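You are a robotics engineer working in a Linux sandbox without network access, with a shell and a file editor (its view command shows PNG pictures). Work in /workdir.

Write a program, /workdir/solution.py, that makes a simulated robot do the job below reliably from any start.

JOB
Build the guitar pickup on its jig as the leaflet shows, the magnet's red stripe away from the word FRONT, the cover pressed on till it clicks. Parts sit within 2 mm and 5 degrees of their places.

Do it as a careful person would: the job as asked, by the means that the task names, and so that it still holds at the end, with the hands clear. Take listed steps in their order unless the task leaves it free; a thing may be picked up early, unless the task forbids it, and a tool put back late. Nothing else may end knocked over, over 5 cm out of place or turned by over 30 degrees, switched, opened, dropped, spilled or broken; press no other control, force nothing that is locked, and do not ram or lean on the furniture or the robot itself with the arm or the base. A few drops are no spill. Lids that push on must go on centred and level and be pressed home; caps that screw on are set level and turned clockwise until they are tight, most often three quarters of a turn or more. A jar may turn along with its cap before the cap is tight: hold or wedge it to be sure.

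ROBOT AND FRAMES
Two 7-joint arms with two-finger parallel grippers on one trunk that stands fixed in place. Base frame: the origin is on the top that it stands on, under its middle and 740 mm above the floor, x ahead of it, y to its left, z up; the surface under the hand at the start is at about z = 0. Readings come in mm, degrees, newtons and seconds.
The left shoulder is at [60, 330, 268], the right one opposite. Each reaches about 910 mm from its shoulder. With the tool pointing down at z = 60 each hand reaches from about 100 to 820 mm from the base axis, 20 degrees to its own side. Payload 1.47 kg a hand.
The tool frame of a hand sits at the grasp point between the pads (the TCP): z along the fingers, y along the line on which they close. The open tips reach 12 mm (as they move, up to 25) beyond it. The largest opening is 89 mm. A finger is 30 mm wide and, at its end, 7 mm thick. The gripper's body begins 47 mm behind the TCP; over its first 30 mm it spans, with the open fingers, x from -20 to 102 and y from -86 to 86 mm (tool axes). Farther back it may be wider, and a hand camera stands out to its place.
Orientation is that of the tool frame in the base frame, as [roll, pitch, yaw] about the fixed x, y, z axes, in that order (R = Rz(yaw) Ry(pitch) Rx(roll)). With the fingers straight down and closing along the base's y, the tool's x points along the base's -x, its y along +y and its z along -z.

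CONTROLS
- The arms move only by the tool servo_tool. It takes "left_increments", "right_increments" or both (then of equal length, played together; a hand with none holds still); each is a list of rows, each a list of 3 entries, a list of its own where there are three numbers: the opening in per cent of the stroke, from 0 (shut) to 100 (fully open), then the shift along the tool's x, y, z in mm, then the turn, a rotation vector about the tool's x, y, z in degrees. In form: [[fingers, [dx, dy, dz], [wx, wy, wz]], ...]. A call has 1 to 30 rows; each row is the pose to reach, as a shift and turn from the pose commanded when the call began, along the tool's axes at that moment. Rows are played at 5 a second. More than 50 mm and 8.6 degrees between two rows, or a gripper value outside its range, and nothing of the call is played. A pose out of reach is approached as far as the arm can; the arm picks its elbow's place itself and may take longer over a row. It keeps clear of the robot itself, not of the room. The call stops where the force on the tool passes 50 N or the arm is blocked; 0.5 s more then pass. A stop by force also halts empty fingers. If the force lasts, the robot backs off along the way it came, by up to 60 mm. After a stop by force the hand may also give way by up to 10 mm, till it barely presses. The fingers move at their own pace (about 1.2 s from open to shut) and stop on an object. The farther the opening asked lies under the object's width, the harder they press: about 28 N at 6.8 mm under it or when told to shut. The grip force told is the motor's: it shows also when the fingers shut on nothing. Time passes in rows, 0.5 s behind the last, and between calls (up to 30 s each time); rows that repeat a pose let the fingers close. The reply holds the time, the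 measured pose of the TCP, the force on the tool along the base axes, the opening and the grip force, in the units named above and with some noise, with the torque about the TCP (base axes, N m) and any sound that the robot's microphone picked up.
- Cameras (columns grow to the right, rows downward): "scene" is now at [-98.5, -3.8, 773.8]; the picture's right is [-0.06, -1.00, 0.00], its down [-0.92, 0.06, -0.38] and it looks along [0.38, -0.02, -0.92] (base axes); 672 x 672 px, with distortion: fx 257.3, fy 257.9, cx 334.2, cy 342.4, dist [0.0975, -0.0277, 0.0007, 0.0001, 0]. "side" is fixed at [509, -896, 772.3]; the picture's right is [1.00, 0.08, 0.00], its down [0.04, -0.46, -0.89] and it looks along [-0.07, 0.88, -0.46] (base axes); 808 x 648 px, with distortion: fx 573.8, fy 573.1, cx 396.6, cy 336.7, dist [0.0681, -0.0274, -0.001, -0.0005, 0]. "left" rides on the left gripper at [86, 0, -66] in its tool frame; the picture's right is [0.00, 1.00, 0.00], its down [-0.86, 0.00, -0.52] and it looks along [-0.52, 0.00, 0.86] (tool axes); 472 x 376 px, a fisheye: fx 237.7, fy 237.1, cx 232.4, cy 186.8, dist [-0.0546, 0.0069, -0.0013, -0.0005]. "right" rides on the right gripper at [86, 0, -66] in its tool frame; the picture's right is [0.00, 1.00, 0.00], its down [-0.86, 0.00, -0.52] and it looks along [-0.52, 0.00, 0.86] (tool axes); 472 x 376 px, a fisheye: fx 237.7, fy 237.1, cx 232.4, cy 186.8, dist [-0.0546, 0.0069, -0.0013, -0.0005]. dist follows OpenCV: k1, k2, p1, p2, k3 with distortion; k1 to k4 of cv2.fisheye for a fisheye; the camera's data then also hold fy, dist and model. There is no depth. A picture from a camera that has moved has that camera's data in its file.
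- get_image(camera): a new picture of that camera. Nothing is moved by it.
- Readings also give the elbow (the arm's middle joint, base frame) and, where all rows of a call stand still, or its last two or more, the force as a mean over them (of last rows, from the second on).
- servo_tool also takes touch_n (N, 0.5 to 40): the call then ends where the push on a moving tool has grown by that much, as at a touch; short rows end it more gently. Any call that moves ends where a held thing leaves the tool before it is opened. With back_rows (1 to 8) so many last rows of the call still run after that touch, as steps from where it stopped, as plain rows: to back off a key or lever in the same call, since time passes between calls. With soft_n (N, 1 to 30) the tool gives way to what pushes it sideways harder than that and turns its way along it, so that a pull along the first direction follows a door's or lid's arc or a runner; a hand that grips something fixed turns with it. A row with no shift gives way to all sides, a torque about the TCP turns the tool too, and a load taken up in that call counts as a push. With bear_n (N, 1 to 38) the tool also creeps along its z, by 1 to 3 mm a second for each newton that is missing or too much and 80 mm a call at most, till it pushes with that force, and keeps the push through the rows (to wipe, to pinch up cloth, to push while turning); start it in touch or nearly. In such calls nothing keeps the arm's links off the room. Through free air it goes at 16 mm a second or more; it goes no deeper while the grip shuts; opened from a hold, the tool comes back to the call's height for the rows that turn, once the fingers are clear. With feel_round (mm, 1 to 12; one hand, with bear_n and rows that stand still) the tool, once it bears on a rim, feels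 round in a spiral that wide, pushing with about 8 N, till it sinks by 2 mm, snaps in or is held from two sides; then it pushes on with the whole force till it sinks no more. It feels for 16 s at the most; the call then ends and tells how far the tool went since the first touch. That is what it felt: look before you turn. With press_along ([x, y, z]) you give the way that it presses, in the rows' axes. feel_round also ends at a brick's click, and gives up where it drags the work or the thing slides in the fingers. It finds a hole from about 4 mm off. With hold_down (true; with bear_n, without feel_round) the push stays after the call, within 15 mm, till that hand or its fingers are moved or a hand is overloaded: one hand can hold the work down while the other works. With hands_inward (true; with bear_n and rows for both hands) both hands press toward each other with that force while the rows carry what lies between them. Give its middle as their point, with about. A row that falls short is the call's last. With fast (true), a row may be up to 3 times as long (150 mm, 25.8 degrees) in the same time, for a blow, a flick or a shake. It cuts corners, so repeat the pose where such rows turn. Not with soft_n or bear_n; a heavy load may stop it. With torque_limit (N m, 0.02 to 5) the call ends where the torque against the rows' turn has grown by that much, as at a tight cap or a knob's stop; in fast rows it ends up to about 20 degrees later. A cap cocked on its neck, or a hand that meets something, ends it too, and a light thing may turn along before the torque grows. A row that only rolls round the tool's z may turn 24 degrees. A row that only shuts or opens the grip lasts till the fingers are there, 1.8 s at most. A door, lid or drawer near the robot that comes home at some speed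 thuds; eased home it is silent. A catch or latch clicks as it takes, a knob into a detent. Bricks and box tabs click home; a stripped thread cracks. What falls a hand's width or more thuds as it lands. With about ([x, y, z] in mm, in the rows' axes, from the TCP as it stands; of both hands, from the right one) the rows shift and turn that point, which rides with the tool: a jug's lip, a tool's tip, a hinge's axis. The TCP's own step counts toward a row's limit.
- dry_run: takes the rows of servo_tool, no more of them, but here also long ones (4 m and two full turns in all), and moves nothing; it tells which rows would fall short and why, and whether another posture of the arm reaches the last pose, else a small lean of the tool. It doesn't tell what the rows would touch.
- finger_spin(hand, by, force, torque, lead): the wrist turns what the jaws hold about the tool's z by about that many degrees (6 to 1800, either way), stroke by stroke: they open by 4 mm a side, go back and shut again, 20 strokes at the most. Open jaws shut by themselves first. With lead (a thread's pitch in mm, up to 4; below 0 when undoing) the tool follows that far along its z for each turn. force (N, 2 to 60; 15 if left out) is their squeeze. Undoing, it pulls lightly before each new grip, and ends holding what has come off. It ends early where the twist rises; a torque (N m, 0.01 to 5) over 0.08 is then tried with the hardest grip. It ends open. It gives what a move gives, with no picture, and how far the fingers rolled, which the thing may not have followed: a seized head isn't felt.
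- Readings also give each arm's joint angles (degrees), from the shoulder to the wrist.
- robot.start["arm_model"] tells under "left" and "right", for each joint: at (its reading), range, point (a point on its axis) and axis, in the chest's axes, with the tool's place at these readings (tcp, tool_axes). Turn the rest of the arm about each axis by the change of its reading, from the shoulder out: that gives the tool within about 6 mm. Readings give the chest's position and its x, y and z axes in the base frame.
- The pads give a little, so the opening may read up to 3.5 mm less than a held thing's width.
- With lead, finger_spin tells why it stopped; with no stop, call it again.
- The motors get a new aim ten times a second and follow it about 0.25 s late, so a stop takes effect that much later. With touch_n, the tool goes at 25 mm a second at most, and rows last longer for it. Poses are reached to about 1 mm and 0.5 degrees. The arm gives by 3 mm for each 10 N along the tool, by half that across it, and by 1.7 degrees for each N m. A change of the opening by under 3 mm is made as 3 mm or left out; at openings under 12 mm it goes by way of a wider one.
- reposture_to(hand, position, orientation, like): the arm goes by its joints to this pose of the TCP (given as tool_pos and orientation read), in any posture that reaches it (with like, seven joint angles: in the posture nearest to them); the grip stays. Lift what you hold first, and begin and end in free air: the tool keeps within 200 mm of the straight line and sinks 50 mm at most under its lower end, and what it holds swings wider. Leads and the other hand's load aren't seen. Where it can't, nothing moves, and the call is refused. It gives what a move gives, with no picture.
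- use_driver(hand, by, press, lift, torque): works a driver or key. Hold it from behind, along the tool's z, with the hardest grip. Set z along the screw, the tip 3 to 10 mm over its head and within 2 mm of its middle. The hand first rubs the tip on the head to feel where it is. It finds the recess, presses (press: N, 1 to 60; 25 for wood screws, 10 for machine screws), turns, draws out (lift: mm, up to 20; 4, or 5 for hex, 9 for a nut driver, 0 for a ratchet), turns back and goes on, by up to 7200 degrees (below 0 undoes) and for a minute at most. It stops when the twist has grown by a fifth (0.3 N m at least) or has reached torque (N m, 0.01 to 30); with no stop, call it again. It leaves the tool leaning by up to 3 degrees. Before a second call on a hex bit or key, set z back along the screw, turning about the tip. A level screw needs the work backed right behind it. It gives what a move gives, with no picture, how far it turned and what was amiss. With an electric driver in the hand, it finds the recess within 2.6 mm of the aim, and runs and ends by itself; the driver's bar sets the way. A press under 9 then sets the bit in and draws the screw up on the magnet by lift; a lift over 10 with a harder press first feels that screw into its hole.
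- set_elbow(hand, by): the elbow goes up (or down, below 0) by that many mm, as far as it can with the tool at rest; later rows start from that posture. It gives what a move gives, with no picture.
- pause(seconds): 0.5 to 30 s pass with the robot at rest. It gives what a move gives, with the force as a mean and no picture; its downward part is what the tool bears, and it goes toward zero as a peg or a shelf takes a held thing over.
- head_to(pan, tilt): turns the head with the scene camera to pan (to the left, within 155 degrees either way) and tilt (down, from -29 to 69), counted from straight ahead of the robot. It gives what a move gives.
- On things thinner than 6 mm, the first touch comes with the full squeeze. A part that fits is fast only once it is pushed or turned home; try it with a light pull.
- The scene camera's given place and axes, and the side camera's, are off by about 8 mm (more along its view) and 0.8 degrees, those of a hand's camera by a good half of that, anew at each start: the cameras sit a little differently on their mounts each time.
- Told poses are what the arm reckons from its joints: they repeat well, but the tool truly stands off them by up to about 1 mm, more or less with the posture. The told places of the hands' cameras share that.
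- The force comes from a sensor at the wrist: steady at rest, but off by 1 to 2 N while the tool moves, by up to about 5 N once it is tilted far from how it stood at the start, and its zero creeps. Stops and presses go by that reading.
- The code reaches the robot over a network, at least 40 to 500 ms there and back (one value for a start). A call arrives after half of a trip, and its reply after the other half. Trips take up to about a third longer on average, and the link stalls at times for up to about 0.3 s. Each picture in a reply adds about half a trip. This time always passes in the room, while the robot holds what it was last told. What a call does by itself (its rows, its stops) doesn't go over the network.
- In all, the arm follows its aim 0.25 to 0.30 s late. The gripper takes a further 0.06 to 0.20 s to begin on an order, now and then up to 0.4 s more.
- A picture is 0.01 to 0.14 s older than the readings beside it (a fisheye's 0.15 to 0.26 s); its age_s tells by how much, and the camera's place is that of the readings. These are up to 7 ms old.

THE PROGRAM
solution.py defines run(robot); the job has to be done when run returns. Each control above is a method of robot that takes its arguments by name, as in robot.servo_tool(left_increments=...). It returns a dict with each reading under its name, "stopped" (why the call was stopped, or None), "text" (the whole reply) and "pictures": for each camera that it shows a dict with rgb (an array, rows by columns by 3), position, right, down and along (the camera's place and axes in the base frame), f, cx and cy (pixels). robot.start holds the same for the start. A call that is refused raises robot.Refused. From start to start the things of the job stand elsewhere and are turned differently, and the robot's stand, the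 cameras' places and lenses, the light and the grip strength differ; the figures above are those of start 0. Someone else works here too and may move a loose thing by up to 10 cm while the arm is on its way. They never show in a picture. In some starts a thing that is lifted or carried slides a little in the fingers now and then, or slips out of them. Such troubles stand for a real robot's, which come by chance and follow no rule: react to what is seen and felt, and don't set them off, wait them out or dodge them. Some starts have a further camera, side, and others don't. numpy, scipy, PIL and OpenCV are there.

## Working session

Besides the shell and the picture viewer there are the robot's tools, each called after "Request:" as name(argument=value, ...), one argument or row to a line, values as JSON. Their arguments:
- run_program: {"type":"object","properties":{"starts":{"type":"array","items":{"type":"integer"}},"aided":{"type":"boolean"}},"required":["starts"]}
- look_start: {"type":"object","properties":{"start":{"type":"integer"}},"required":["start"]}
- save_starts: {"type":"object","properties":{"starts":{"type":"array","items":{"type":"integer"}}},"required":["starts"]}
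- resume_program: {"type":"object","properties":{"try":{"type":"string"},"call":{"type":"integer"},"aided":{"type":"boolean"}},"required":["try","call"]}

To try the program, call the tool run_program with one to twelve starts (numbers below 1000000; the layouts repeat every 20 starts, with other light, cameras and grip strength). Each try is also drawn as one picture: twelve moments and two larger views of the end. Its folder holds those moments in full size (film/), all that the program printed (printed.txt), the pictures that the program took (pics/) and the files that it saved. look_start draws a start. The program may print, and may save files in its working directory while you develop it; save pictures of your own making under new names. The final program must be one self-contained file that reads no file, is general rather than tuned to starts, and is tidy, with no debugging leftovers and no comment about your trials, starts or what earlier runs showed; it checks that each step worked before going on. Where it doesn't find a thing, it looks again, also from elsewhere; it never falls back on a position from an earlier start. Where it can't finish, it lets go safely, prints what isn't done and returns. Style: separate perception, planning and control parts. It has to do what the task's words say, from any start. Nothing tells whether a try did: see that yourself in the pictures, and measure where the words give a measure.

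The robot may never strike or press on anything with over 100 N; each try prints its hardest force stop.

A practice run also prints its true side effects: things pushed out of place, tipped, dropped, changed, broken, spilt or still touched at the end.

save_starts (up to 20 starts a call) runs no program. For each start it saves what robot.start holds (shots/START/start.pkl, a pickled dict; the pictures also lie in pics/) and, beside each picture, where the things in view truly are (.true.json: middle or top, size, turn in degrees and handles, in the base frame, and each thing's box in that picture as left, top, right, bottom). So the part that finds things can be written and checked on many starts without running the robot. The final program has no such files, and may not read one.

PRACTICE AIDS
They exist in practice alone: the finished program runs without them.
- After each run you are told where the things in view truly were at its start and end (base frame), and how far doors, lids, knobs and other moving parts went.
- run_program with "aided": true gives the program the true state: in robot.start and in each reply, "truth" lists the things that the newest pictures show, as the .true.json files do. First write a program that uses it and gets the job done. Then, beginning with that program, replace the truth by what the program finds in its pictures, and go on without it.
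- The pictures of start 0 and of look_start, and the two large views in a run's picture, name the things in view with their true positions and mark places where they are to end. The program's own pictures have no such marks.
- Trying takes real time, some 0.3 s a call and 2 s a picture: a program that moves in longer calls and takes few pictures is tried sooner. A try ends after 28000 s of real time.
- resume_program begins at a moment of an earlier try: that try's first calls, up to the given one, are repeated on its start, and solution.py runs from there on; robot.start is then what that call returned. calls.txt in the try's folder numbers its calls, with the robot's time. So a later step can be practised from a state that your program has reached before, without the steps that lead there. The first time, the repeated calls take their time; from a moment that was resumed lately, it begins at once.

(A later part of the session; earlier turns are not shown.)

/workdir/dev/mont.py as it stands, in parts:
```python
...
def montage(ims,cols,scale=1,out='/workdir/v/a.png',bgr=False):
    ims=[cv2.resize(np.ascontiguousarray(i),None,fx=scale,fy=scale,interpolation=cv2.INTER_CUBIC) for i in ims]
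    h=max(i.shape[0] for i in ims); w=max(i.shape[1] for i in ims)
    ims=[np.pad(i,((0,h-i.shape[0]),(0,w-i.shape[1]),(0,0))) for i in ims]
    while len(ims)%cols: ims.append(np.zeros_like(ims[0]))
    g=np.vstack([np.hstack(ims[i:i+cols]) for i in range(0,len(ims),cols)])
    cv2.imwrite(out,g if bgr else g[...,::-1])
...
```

View /workdir/runs/004_start4/film.png

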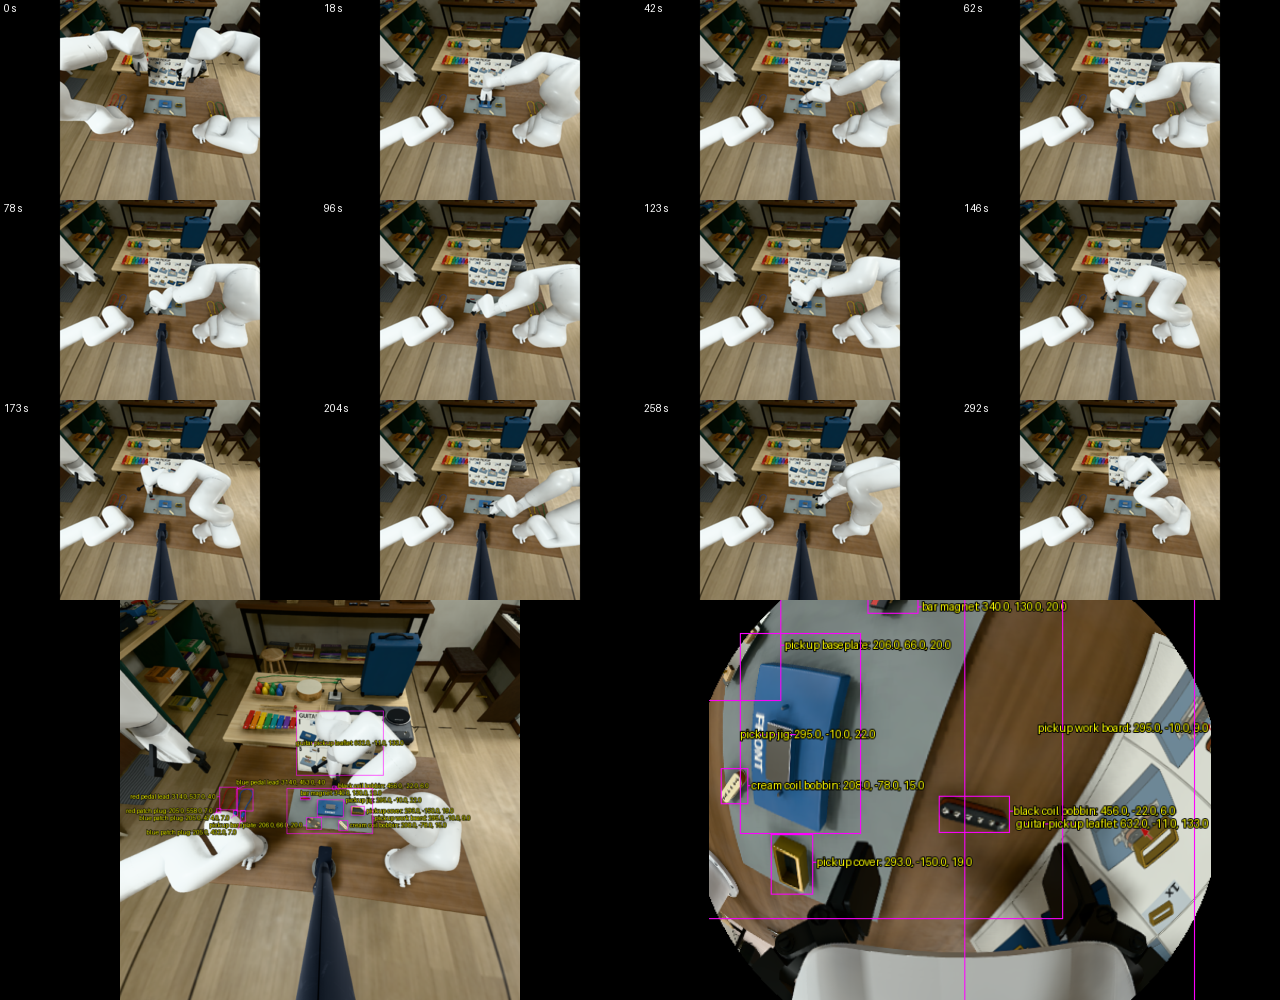

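```bash
cd /workdir; cat > dev/vis.py <<'EOF'
import numpy as np, cv2, pickle, math
from scipy.spatial.transform import Rotation as Rot
from scipy.optimize import least_squares

def pose(rot=None,pos=(0,0,0)):
    T=np.eye(4); T[:3,3]=pos
    if rot is not None: T[:3,:3]=rot
    return T
def twist(v):
    return pose(Rot.from_rotvec(v[3:],degrees=True).as_matrix(),v[:3])
def flat(x,y,z,yaw): return twist(np.array([x,y,z,0,0,yaw],float))
def apply(T,P): return P@T[:3,:3].T+T[:3,3]
inv=np.linalg.inv
def show(T): return np.round(np.r_[T[:3,3],Rot.from_matrix(T[:3,:3]).as_euler('xyz',degrees=True)],2)

class View:
    def __init__(s,p):
        s.rgb=p['rgb']; s.img=p['rgb'].astype(np.float32)
        s.told=pose(Rot.from_matrix(np.column_stack([p['right'],p['down'],p['along']])).as_matrix(),p['position'])
        s.f=np.array([p['f'],p.get('fy',p['f'])]); s.c=np.array([p['cx'],p['cy']]); s.k=np.array(p['dist']); s.fish=p['model']=='fisheye'
    def pix(s,Q):
        r=np.hypot(Q[...,0],Q[...,1])+1e-9; t=np.arctan2(r,Q[...,2]); t2=t*t; k=s.k
        return Q[...,:2]*(t*(1+t2*(k[0]+t2*(k[1]+t2*(k[2]+t2*k[3]))))/r)[...,None]*s.f+s.c
    def sample(s,uv,img=None):
        return cv2.remap(s.img if img is None else img,uv[...,0].astype(np.float32),uv[...,1].astype(np.float32),cv2.INTER_CUBIC)

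def rect(cx,cy,lx,ly): return np.array([[-1,-1],[1,-1],[1,1],[-1,1]])*[lx/2,ly/2]+[cx,cy]
def rounded(cx,cy,lx,ly,r,n=6):
    out=[]
    for i,(sx,sy) in enumerate([(1,1),(-1,1),(-1,-1),(1,-1)]):
        a=np.radians(90*i+np.linspace(0,90,n+1))
        out.append(np.c_[cx+sx*(lx/2-r)+r*np.cos(a),cy+sy*(ly/2-r)+r*np.sin(a)])
    P=np.vstack(out); keep=np.linalg.norm(P-np.roll(P,1,0),axis=1)>1e-6
    return P[keep]
def circle(cx,cy,r,n=12):
    a=np.arange(n)*2*np.pi/n; return np.c_[cx+r*np.cos(a),cy+r*np.sin(a)]

class Shape:
    def __init__(s,counts=None,step=1.2):
        s.P=[];s.D=[];s.G=[];s.solids=[]; s.counts=counts; s.used=[]; s.step=step
    def line(s,a,b,tag='',margin=0.8):
        a=np.array(a,float);b=np.array(b,float);L=np.linalg.norm(b-a)
        m=margin/L if L>2.5*margin else 0.5 if margin else 0
        n=max(1,round(L*(1-2*m)/s.step)) if s.counts is None else s.counts[len(s.used)]
        s.used.append(n)
        t=m+(1-2*m)*(np.arange(n)+.5)/n
        s.P.append(a+t[:,None]*(b-a)); s.D.append(np.tile((b-a)/L,(n,1))); s.G+= [tag]*n
    def loop(s,poly,z,tag=''):
        for a,b in zip(poly,np.roll(poly,-1,0)): s.line([*a,z],[*b,z],tag,0.8 if len(poly)==4 else 0)
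    def solid(s,poly,z0,z1):
        e=np.roll(poly,-1,0)-poly; n=np.c_[e[:,1],-e[:,0],np.zeros(len(e))]; n/=np.linalg.norm(n,axis=1)[:,None]
        s.solids.append((np.vstack([n,[0,0,1],[0,0,-1]]),np.r_[(n[:,:2]*poly).sum(1),z1,-z0]))
    def prism(s,poly,z0,z1,tag='',top=True,bottom=True,sides=None):
        s.solid(poly,z0,z1)
        if top: s.loop(poly,z1,tag+'.t')
        if bottom: s.loop(poly,z0,tag+'.b')
        if sides or (sides is None and len(poly)==4):
            for a in poly: s.line([*a,z0],[*a,z1],tag+'.s')
    def done(s):
        s.P=np.vstack(s.P); s.D=np.vstack(s.D); s.G=np.array(s.G); return s
    def hides(s,P,eye,shrink=0.08):
        d=eye-P; hid=np.zeros(len(P),bool)
        for N,c in s.solids:
            a=d@N.T; b=c-shrink-P@N.T
            with np.errstate(divide='ignore',invalid='ignore'): t=b/a
            hid|=np.maximum(np.where(a<0,t,0).max(1),0)<np.minimum(np.where(a>=0,t,1).min(1),1)
        return hid

def finger_mask(v):
    g=cv2.GaussianBlur(v.img.max(2),(0,0),1)<45
    n,l=cv2.connectedComponents(g.astype(np.uint8))
    ids=set(l[-45])|set(l[0])|set(l[:,0])|set(l[:,-1]); ids.discard(0)
    return cv2.dilate(np.isin(l,list(ids)).astype(np.uint8),np.ones((7,7)))>0

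def match(v,C,shape,T,reach,mask=None):
    """C camera pose, T object pose -> idx, found pixel, normal, strength"""
    M=inv(C)@T; eye=inv(M)[:3,3]
    Q=apply(M,shape.P); uv=v.pix(Q); t=v.pix(Q+0.1*shape.D@M[:3,:3].T)-uv
    L=np.linalg.norm(t,axis=1); t/=L[:,None]+1e-9; n=np.c_[-t[:,1],t[:,0]]
    ok=~shape.hides(shape.P,eye)&(uv>4).all(1)&(uv<[468,372]).all(1)
    if mask is not None: ok[ok]&=~mask[uv[ok,1].astype(int),uv[ok,0].astype(int)]
    i=np.flatnonzero(ok)
    if not len(i): return i,np.zeros((0,2)),np.zeros((0,2)),np.zeros(0)
    o=np.arange(-reach-1,reach+1.01,0.5)
    prof=sum(v.sample(uv[i,None]+o[None,:,None]*n[i,None]+k*t[i,None]) for k in(-1,0,1))/3
    g=np.linalg.norm(prof[:,2:]-prof[:,:-2],axis=2); o=o[1:-1]
    pk=(g[:,1:-1]>=g[:,:-2])&(g[:,1:-1]>g[:,2:])
    sc=np.where(pk,np.sqrt(g[:,1:-1])*np.exp(-0.5*(o[1:-1]/(0.7*reach))**2),0); j=sc.argmax(1)+1; r=np.arange(len(i))
    a,b,c=g[r,j-1],g[r,j],g[r,j+1]; off=o[j]+0.25*(a-c)/np.minimum(a-2*b+c,-1e-6)
    good=(sc.max(1)>0)&(b>7)
    return i[good],(uv[i]+off[:,None]*n[i])[good],n[i][good],np.minimum(b[good]/30,1)

def overlay(v,C,shape,T,scale=6,pad=12,dots=True):
    M=inv(C)@T; uv=v.pix(apply(M,shape.P)); vis=~shape.hides(shape.P,inv(M)[:3,3])
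    lo=np.maximum(uv.min(0)-pad,0).astype(int); hi=np.minimum(uv.max(0)+pad,[472,376]).astype(int)
    im=cv2.resize(v.rgb[lo[1]:hi[1],lo[0]:hi[0]],None,fx=scale,fy=scale,interpolation=cv2.INTER_CUBIC)
    if dots:
      for p in uv[vis]: cv2.circle(im,tuple(np.round(((p-lo+.5)*scale-.5)*4).astype(int)),5,(0,255,0),-1,cv2.LINE_AA,2)
    return im[::-1,::-1]
def rectify(v,C,T,lx,ly,res=0.1,plane='xy',at=0):
    a,b=np.meshgrid(np.arange(-lx/2,lx/2,res),np.arange(ly/2,-ly/2,-res)); c=np.full_like(a,at)
    P=np.stack({'xy':(a,b,c),'xz':(a,c,b),'yz':(c,a,b)}[plane],-1)
    im=np.clip(v.sample(v.pix(apply(inv(C)@T,P))),0,255).astype(np.uint8)
    return im
def grid(im,lx,ly,res,every=5):
    im=im.copy()
    for x in np.arange(-50,51)*every:
        for y in np.arange(-50,51)*every:
            cv2.circle(im,(int(round((x+lx/2)/res)),int(round((ly/2-y)/res))),2 if x and y else 3,(255,0,255) if x%10 or y%10 else (0,255,0),-1)
    return im

def fit_dims(build,dims,free,views,T,fix,reaches,fit_cam=False,pose_free=range(6),verbose=True,per_view=False):
    dims=dict(dims); pose_free=list(pose_free)
    masks=[finger_mask(v) for v in views]
    for reach in reaches:
        sh=build(dims,None); cnt=sh.used
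        ms=[match(v,v.told@fix,sh,T,reach,m) for v,m in zip(views,masks)]
        def unpack(x):
            d=dict(dims)
            for k,val in zip(free,x[12:]): d[k]+=val
            return d,T@twist(x[:6]*np.isin(range(6),pose_free)),(fix@twist(x[6:12]) if fit_cam else fix)
        def res(x):
            d,T2,f2=unpack(x); P=build(d,cnt).P if free else sh.P
            out=[((v.pix(apply(inv(v.told@f2)@T2,P[i]))-uv)*n).sum(1)*w for v,(i,uv,n,w) in zip(views,ms)]
            return np.concatenate(out+[x*0.3])
        r=least_squares(res,np.zeros(12+len(free)),loss='cauchy',f_scale=max(reach/6,.3),max_nfev=6,diff_step=None)
        dims,T,fix=unpack(r.x)
    if verbose:
        print('T',show(T),'fix',show(fix),'med',np.median(abs(r.fun)).round(3)); print({k:round(float(x),2) for k,x in dims.items()})
    return dims,T,fix
EOF
cat > dev/m1.py <<'EOF'
from vis import *; from mont import montage
S=pickle.load(open('/workdir/runs/004_start4/snaps.pkl','rb'))
V=[View(s) for s in S if s['tag']=='pickup jig']
def jig(d,c):
    s=Shape(c,2.5)
    s.prism(rect(0,0,d['L'],d['W']),0,d['H'],'body',bottom=False)
    s.prism(rect(d['px'],d['py'],d['pl'],d['pw']),d['H'],d['ph'],'pad',bottom=False)
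    return s.done()
if __name__=='__main__':
    d=dict(L=130,W=80,H=18,px=0,py=0,pl=48,pw=28,ph=26)
    T=flat(295,-10,9,-90); fix=np.eye(4)
    d,T,fix=fit_dims(jig,d,[],V,T,fix,[12,10,8,6,5],True)
    d,T,fix=fit_dims(jig,d,['L','W','px','py','pl','pw','ph'],V,T,fix,[5,4,3,2,2,2],True)
    pickle.dump((d,T,fix),open('/workdir/dev/cal4.pkl','wb'))
    montage([overlay(v,v.told@fix,jig(d,None),T,2) for v in V],4,1)
EOF
cd dev; time python3 m1.py
```

```text
T [ 2.9544e+02 -1.1360e+01  7.1800e+00 -2.0000e-01 -1.9000e-01 -8.9950e+01] fix [ -2.96  -1.05 -11.61  -0.21  -0.22  -0.81] med 0.367
{'L': 130.0, 'W': 80.0, 'H': 18.0, 'px': 0.0, 'py': 0.0, 'pl': 48.0, 'pw': 28.0, 'ph': 26.0}
T [ 2.954e+02 -1.148e+01  6.940e+00 -1.700e-01  4.000e-02 -9.004e+01] fix [-3.810e+00 -1.000e-02 -1.199e+01  2.100e-01  9.000e-02 -6.500e-01] med 0.234
{'L': 130.37, 'W': 79.88, 'H': 18.0, 'px': -0.08, 'py': 0.15, 'pl': 48.74, 'pw': 26.41, 'ph': 26.63}
real	0m1.980s
user	0m3.077s
sys	0m0.161s
```

View /workdir/v/a.png

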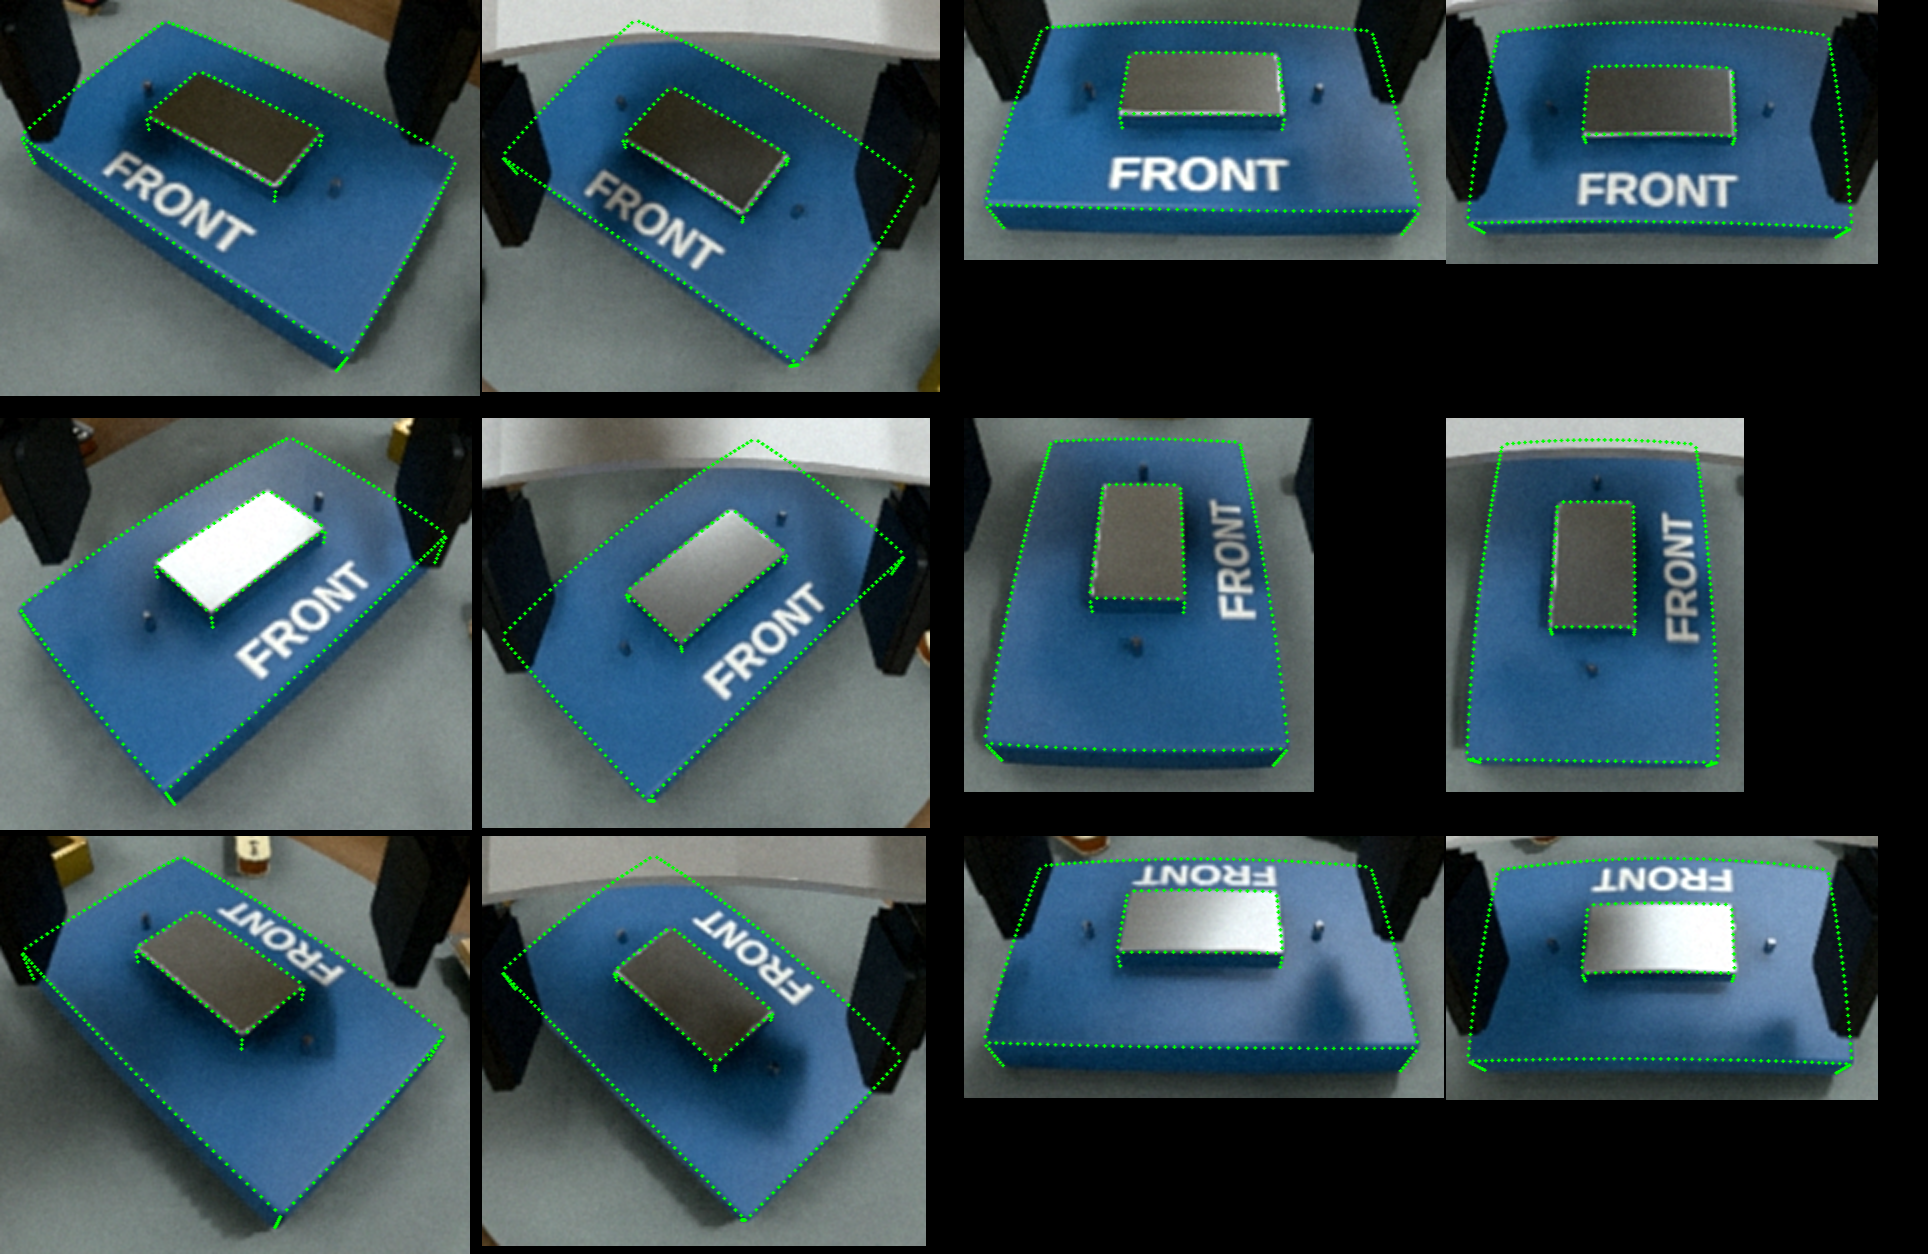

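```bash
cd /workdir/dev; cat > m2.py <<'EOF'
from vis import *; from mont import montage
np.set_printoptions(suppress=True)
S=pickle.load(open('/workdir/runs/004_start4/snaps.pkl','rb'))
d,T,fix=pickle.load(open('cal4.pkl','rb'))
V=[View(s) for s in S if s['tag']=='pickup jig']
def jig(d,c):
    s=Shape(c,2.5)
    s.prism(rect(0,0,d['L'],d['W']),d['z0'],d['H'],'body')
    s.prism(rect(d['px'],d['py'],d['pl'],d['pw']),d['H'],d['ph'],'pad',bottom=False)
    return s.done()
d['z0']=1
d,T,fix=fit_dims(jig,d,['L','W','px','py','pl','pw','ph','z0'],V,T,fix,[4,3,2,2,2],True)
pickle.dump((d,T,fix),open('cal4b.pkl','wb'))
ims=[grid(rectify(V[i],V[i].told@fix,T,90,50,0.1,'xy',18),90,50,.1) for i in (2,3)]+[grid(rectify(V[i],V[i].told@fix,T@flat(0,0,25,0),90,30,0.1,'xz',0),90,30,.1) for i in (2,10)]
montage(ims,2,1,'/workdir/v/a.png')
V=[View(s) for s in S if s['tag']=='pickup baseplate']
T=flat(206.4,64.6,8,-121)
ims=[grid(rectify(V[i],V[i].told@fix,T,95,44,0.1,'xy',z),95,44,.1) for i,z in ((3,1),(15,1),(3,10),(15,10),(3,15.5),(15,15.5))]
montage(ims,2,1,'/workdir/v/b.png')
montage([v.rgb[::-1,::-1][40:230,130:340] for v in V[::2]],4,2.3,'/workdir/v/c.png')
EOF
python3 m2.py
```

```text
T [295.4  -11.27   8.74  -0.2    0.02 -90.06] fix [ -3.73   0.92 -10.69   0.04   0.09  -0.6 ] med 0.252
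{'L': 128.35, 'W': 78.51, 'H': 18.0, 'px': 0.15, 'py': 0.08, 'pl': 47.89, 'pw': 25.93, 'ph': 26.43, 'z0': 1.13}
```

View /workdir/v/a.png

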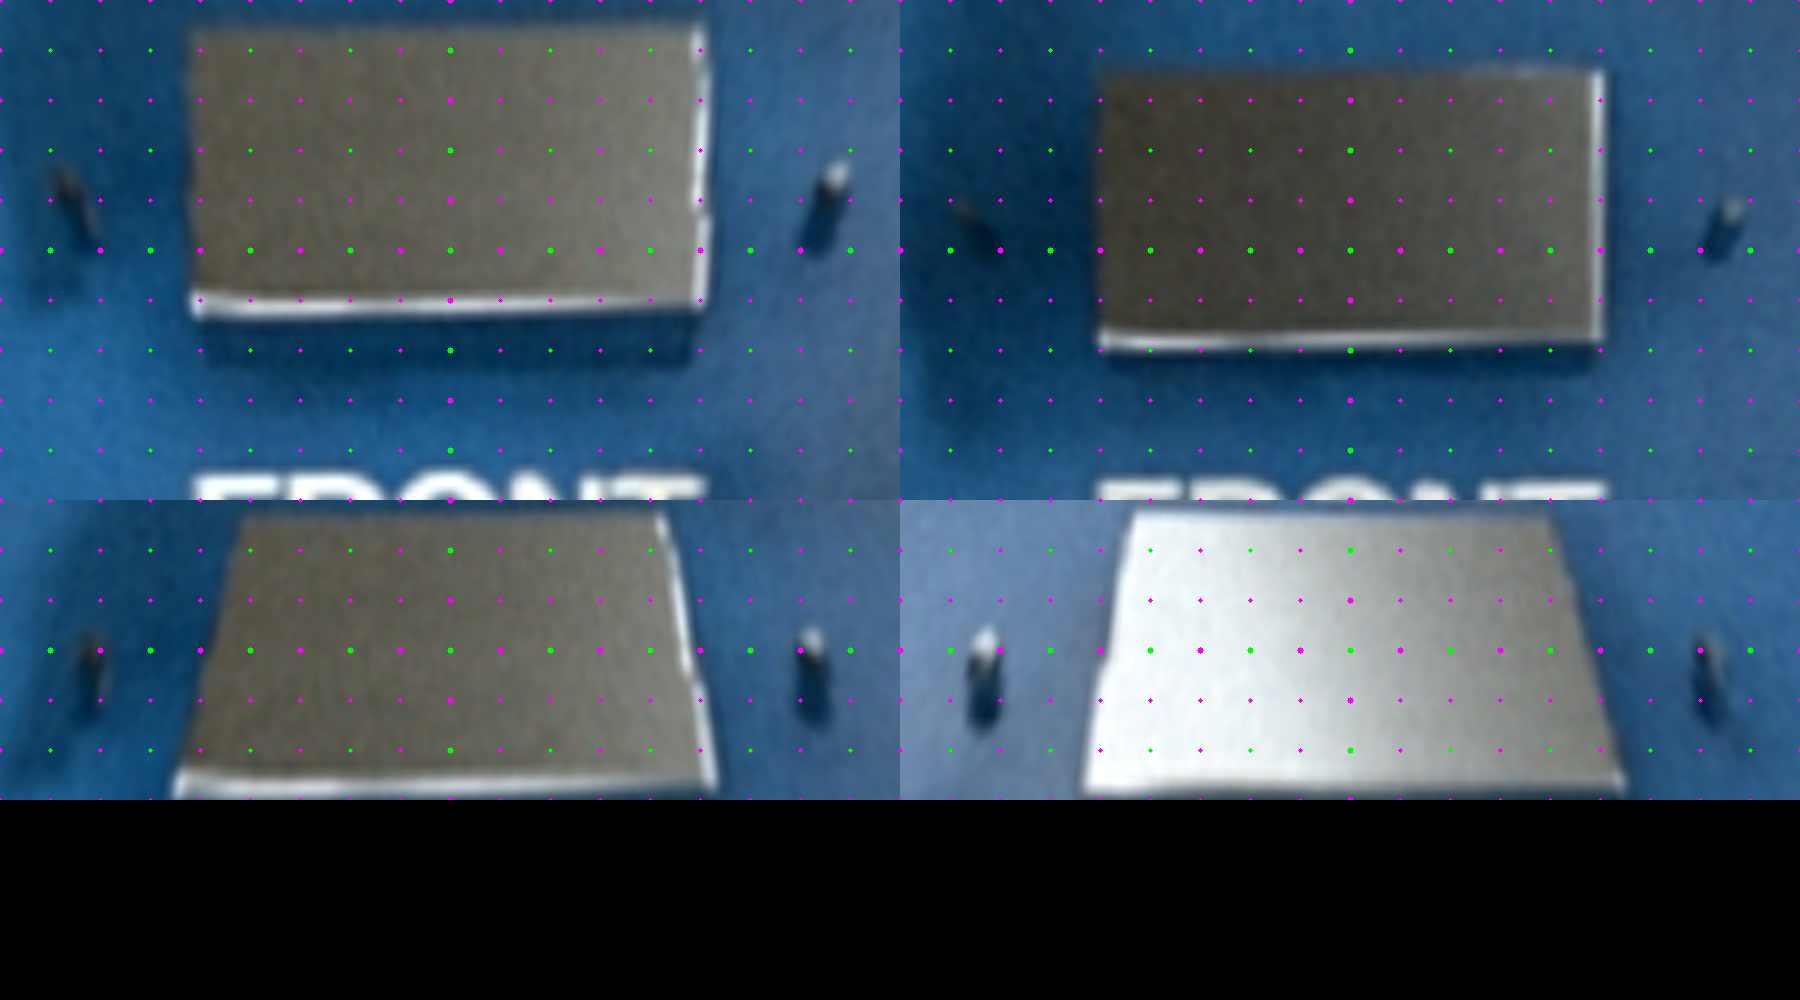

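View /workdir/v/b.png

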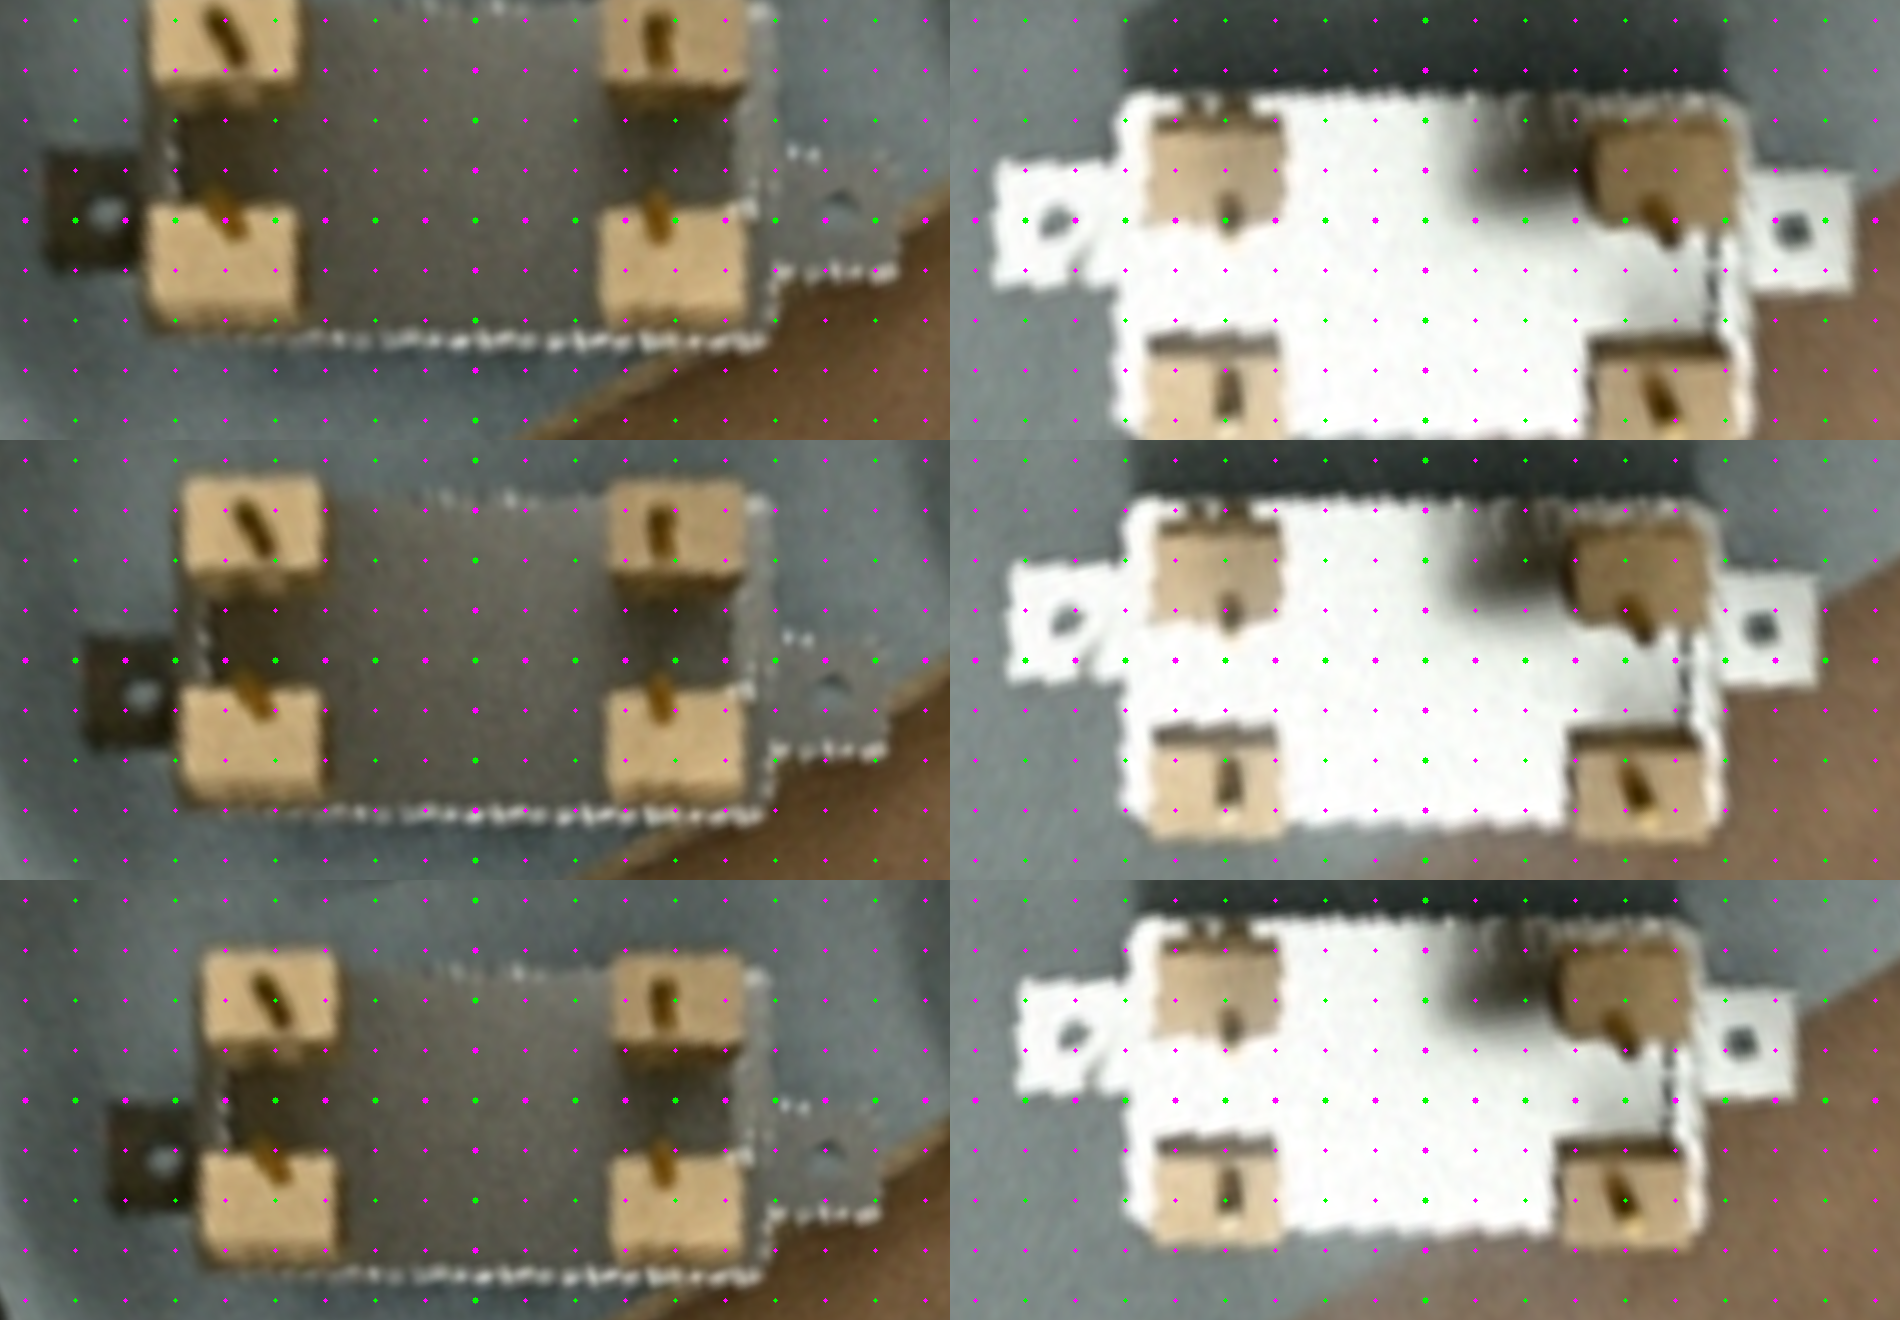

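View /workdir/v/c.png

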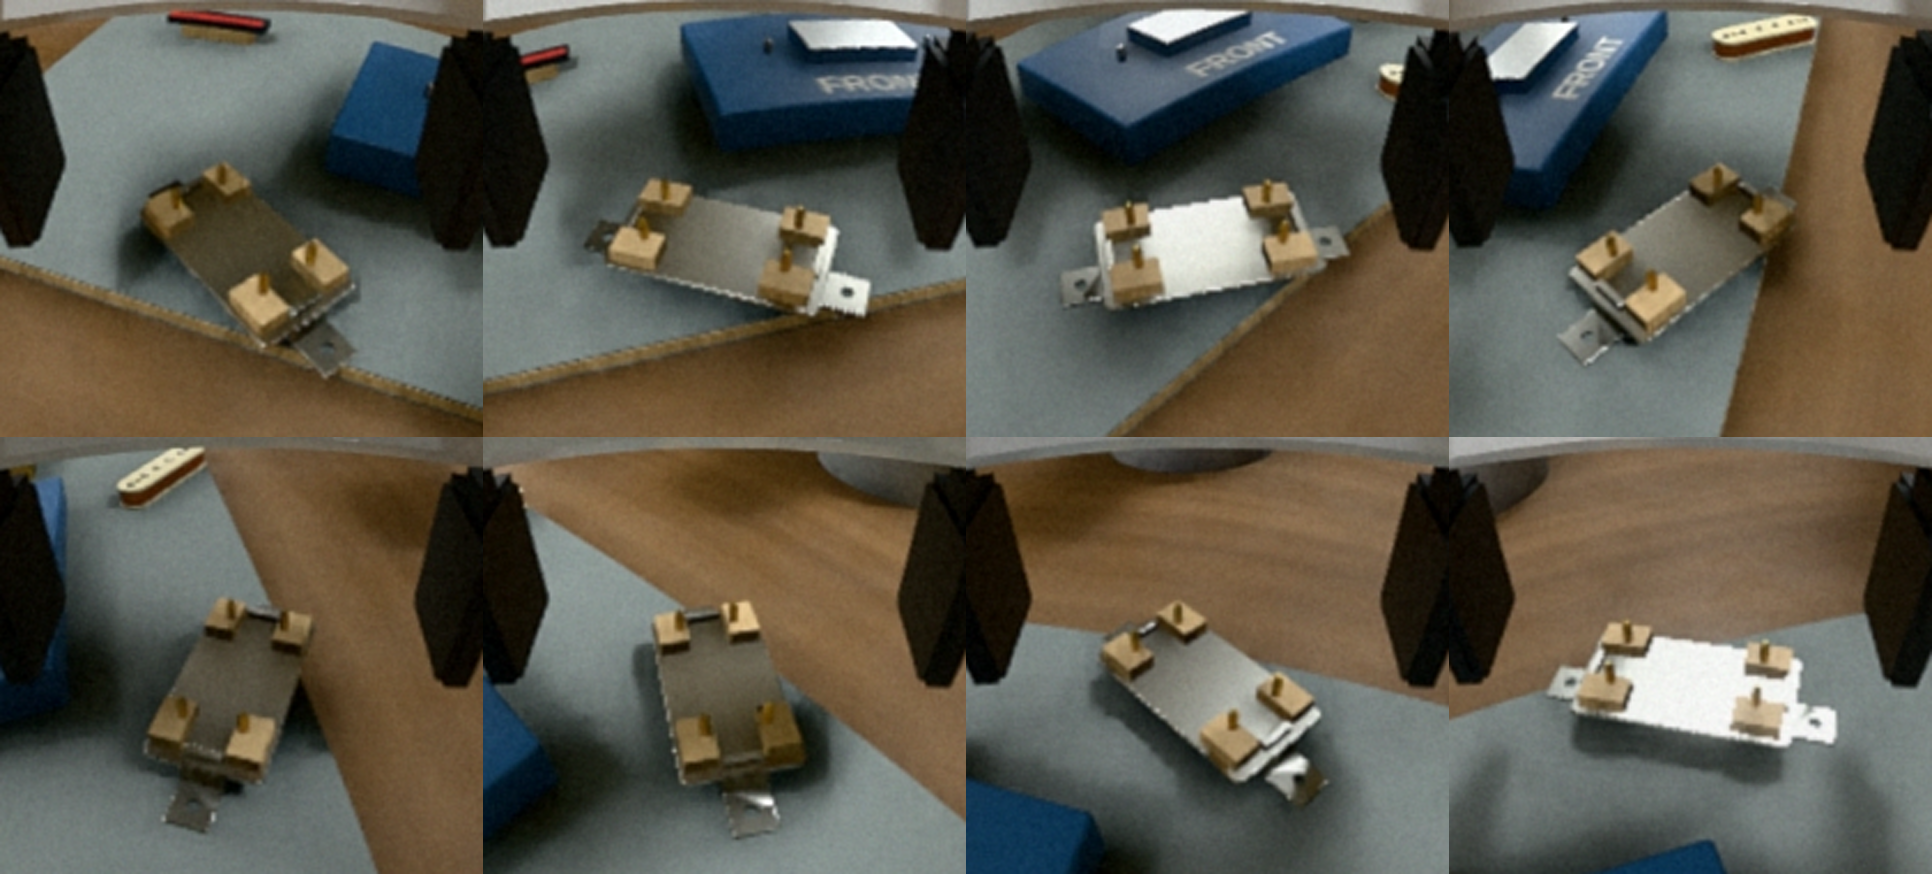

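```bash
cd /workdir/dev; cat > m3.py <<'EOF'
from vis import *; from mont import montage
np.set_printoptions(suppress=True)
S=pickle.load(open('/workdir/runs/004_start4/snaps.pkl','rb'))
d,T,fix=pickle.load(open('cal4.pkl','rb'))
def plate(d,c):
    s=Shape(c,1.0)
    s.prism(rounded(0,0,d['L'],d['W'],d['r'],2),d['z1']-d['th'],d['z1'],'plate',bottom=False)
    for a in(-1,1):
        s.prism(rect(a*(d['fl']/2-6.5),0,13,d['fw']),0,1.2,'foot',bottom=False,sides=False)
        s.loop(circle(a*d['hx'],0,d['hr']),1.2,'hole')
        s.solid(rect(a*29.5,0,1.2,12),0,d['z1']-.5)
        for b in(-1,1):
            s.prism(rect(a*d['sx'],b*d['sy'],d['sl'],d['sw']),d['z1'],d['z2'],'spacer')
            s.solid(circle(a*20,b*8,1.2,8),d['z2'],22)
    return s.done()
def magnet(d,c):
    s=Shape(c,1.0)
    s.prism(rect(0,0,d['L'],d['W']),0,d['H'],'m')
    s.loop(rect(0,d['sy'],d['sl'],d['sw']),d['H'],'stripe')
    s.prism(rect(0,0,d['rl'],d['rw']),d['rz'],0,'rest',top=False)
    return s.done()
def bobbin(d,c):
    s=Shape(c,1.0)
    o=rounded(0,0,d['L'],d['W'],d['W']/2,8)
    s.prism(o,d['H']-d['t1'],d['H'],'top'); s.prism(o,0,d['t0'],'low')
    s.solid(rounded(0,0,d['L']-2*d['in'],d['W']-2*d['in'],d['W']/2-d['in'],8),0,d['H'])
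    for a in(-1,1): s.loop(circle(a*d['hx'],0,d['hr'],8),d['H'],'hole')
    for k in range(6): s.loop(circle((k-2.5)*d['px'],0,d['pr'],10),d['H']+d['pz'],'pole')
    return s.done()
def cover(d,c):
    s=Shape(c,1.2)
    o=rounded(0,0,d['L'],d['W'],d['r'],3); i=rounded(0,0,d['l'],d['w'],d['ri'],3)
    s.loop(o,d['H'],'t'); s.loop(o,0,'b'); s.loop(i,d['H'],'it'); 
    s.loop(rect(0,0,d['bl'],d['bw']),0,'ib')
    for a in(-1,1):
        s.solid(rect(0,a*(d['W']/2-.75),d['L']-3,1.5),0,d['H']); s.solid(rect(a*(d['L']/2-.75),0,1.5,d['W']-3),0,d['H'])
        s.solid(rect(0,a*(d['W']+d['w'])/4,d['L']-3,(d['W']-d['w'])/2),d['H']-1,d['H']); s.solid(rect(a*(d['L']+d['l'])/4,0,(d['L']-d['l'])/2,d['W']-3),d['H']-1,d['H'])
    return s.done()
if __name__=='__main__':
    V=[View(s) for s in S if s['tag']=='pickup baseplate']
    d=dict(L=60,W=32,r=2,z1=10,th=1.2,fl=85,fw=12,hx=36.5,hr=1.8,sx=20.5,sy=10.3,sl=13,sw=8,z2=15.5)
    T=flat(206.4,64.2,7.5,-121.5)
    d,T,fix=fit_dims(plate,d,[],V,T,fix,[5,4,3,3])
    d,T,_=fit_dims(plate,d,[k for k in d if k not in('th',)],V,T,fix,[3,2,2,2,1.5,1.5])
    montage([overlay(v,v.told@fix,plate(d,None),T,4,6) for v in V[::3]],3,1)
    V=[View(s) for s in S if s['tag']=='bar magnet']
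    d=dict(L=50,W=11,H=5,sy=2.7,sl=49,sw=5,rl=38,rw=8,rz=-8); T=flat(340.4,128.6,15.3,90)
    d,T,_=fit_dims(magnet,d,[],V,T,fix,[5,4,3,3])
    d,T,_=fit_dims(magnet,d,list(d),V,T,fix,[4,3,2,2,2,1.5,1.5])
    ims=[overlay(v,v.told@fix,magnet(d,None),T,5,6) for v in V[2:8:2]]
    V=[View(s) for s in S if s['tag']=='cream coil bobbin'][:8]
    d={'L':58,'W':15,'H':10.5,'t1':1.2,'t0':1.2,'in':1,'hx':20,'hr':1.5,'px':10,'pr':2.2,'pz':.3}; T=flat(208.4,-79.4,7.5,-134)
    d,T,_=fit_dims(bobbin,d,[],V,T,fix,[5,4,3,3])
    d,T,_=fit_dims(bobbin,d,[k for k in d if k!='in'],V,T,fix,[3,2,2,2,1.5,1.5])
    ims+=[overlay(v,v.told@fix,bobbin(d,None),T,5,6) for v in V[2:8:2]]
    ims+=[overlay(v,v.told@fix,bobbin(d,None),T,5,6,False) for v in V[3:8:2]]
    montage(ims,3,1,'/workdir/v/b.png')
    V=[View(s) for s in S if s['tag']=='pickup cover']
    d=dict(L=64,W=36,r=3,l=58,w=29,ri=3,H=19,bl=61,bw=33); T=flat(293.4,-151.4,7.5,-90)
    d,T,_=fit_dims(cover,d,[],V,T,fix,[8,5,4,3,3])
    d,T,_=fit_dims(cover,d,list(d),V,T,fix,[3,2,2,2,1.5,1.5])
    montage([overlay(v,v.told@fix,cover(d,None),T,3,6,k) for k in (1,0) for v in V[2:8:2]],3,1,'/workdir/v/c.png')
EOF
time python3 m3.py
```

```text
T [ 206.63   64.74    7.12    0.38   -0.52 -121.3 ] fix [ -3.81  -0.01 -11.99   0.21   0.09  -0.65] med 0.5
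{'L': 60.0, 'W': 32.0, 'r': 2.0, 'z1': 10.0, 'th': 1.2, 'fl': 85.0, 'fw': 12.0, 'hx': 36.5, 'hr': 1.8, 'sx': 20.5, 'sy': 10.3, 'sl': 13.0, 'sw': 8.0, 'z2': 15.5}
T [ 206.53   64.73    7.42   -0.06   -0.12 -121.34] fix [ -3.81  -0.01 -11.99   0.21   0.09  -0.65] med 0.273
{'L': 60.7, 'W': 33.11, 'r': 2.64, 'z1': 9.7, 'th': 1.2, 'fl': 86.53, 'fw': 12.33, 'hx': 37.02, 'hr': 1.59, 'sx': 20.8, 'sy': 10.31, 'sl': 13.01, 'sw': 8.71, 'z2': 14.86}
T [340.66 128.65  16.     0.13   0.08  89.81] fix [ -3.81  -0.01 -11.99   0.21   0.09  -0.65] med 0.36
{'L': 50.0, 'W': 11.0, 'H': 5.0, 'sy': 2.7, 'sl': 49.0, 'sw': 5.0, 'rl': 38.0, 'rw': 8.0, 'rz': -8.0}
T [340.7  128.71  16.07   0.18  -0.29  90.13] fix [ -3.81  -0.01 -11.99   0.21   0.09  -0.65] med 0.214
{'L': 50.25, 'W': 10.34, 'H': 4.89, 'sy': 2.87, 'sl': 47.91, 'sw': 4.67, 'rl': 36.14, 'rw': 8.35, 'rz': -7.59}
T [ 209.36  -80.02    8.45    7.51   -0.06 -133.55] fix [ -3.81  -0.01 -11.99   0.21   0.09  -0.65] med 0.37
{'L': 58.0, 'W': 15.0, 'H': 10.5, 't1': 1.2, 't0': 1.2, 'in': 1.0, 'hx': 20.0, 'hr': 1.5, 'px': 10.0, 'pr': 2.2, 'pz': 0.3}
T [ 208.94  -79.58   10.48    5.05    0.22 -133.44] fix [ -3.81  -0.01 -11.99   0.21   0.09  -0.65] med 0.208
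{'L': 58.78, 'W': 15.22, 'H': 8.07, 't1': 0.06, 't0': 0.0, 'in': 1.0, 'hx': 19.51, 'hr': 1.24, 'px': 9.72, 'pr': 2.08, 'pz': 0.74}
T [ 293.65 -151.32    7.21    0.28    0.65  -89.65] fix [ -3.81  -0.01 -11.99   0.21   0.09  -0.65] med 0.466
{'L': 64.0, 'W': 36.0, 'r': 3.0, 'l': 58.0, 'w': 29.0, 'ri': 3.0, 'H': 19.0, 'bl': 61.0, 'bw': 33.0}
T [ 293.46 -151.28    8.03   -0.29   -0.08  -90.03] fix [ -3.81  -0.01 -11.99   0.21   0.09  -0.65] med 0.218
{'L': 64.44, 'W': 36.29, 'r': 3.41, 'l': 56.34, 'w': 26.88, 'ri': 3.16, 'H': 18.64, 'bl': 61.93, 'bw': 32.52}
real	0m12.432s
user	0m22.208s
sys	0m0.167s
```

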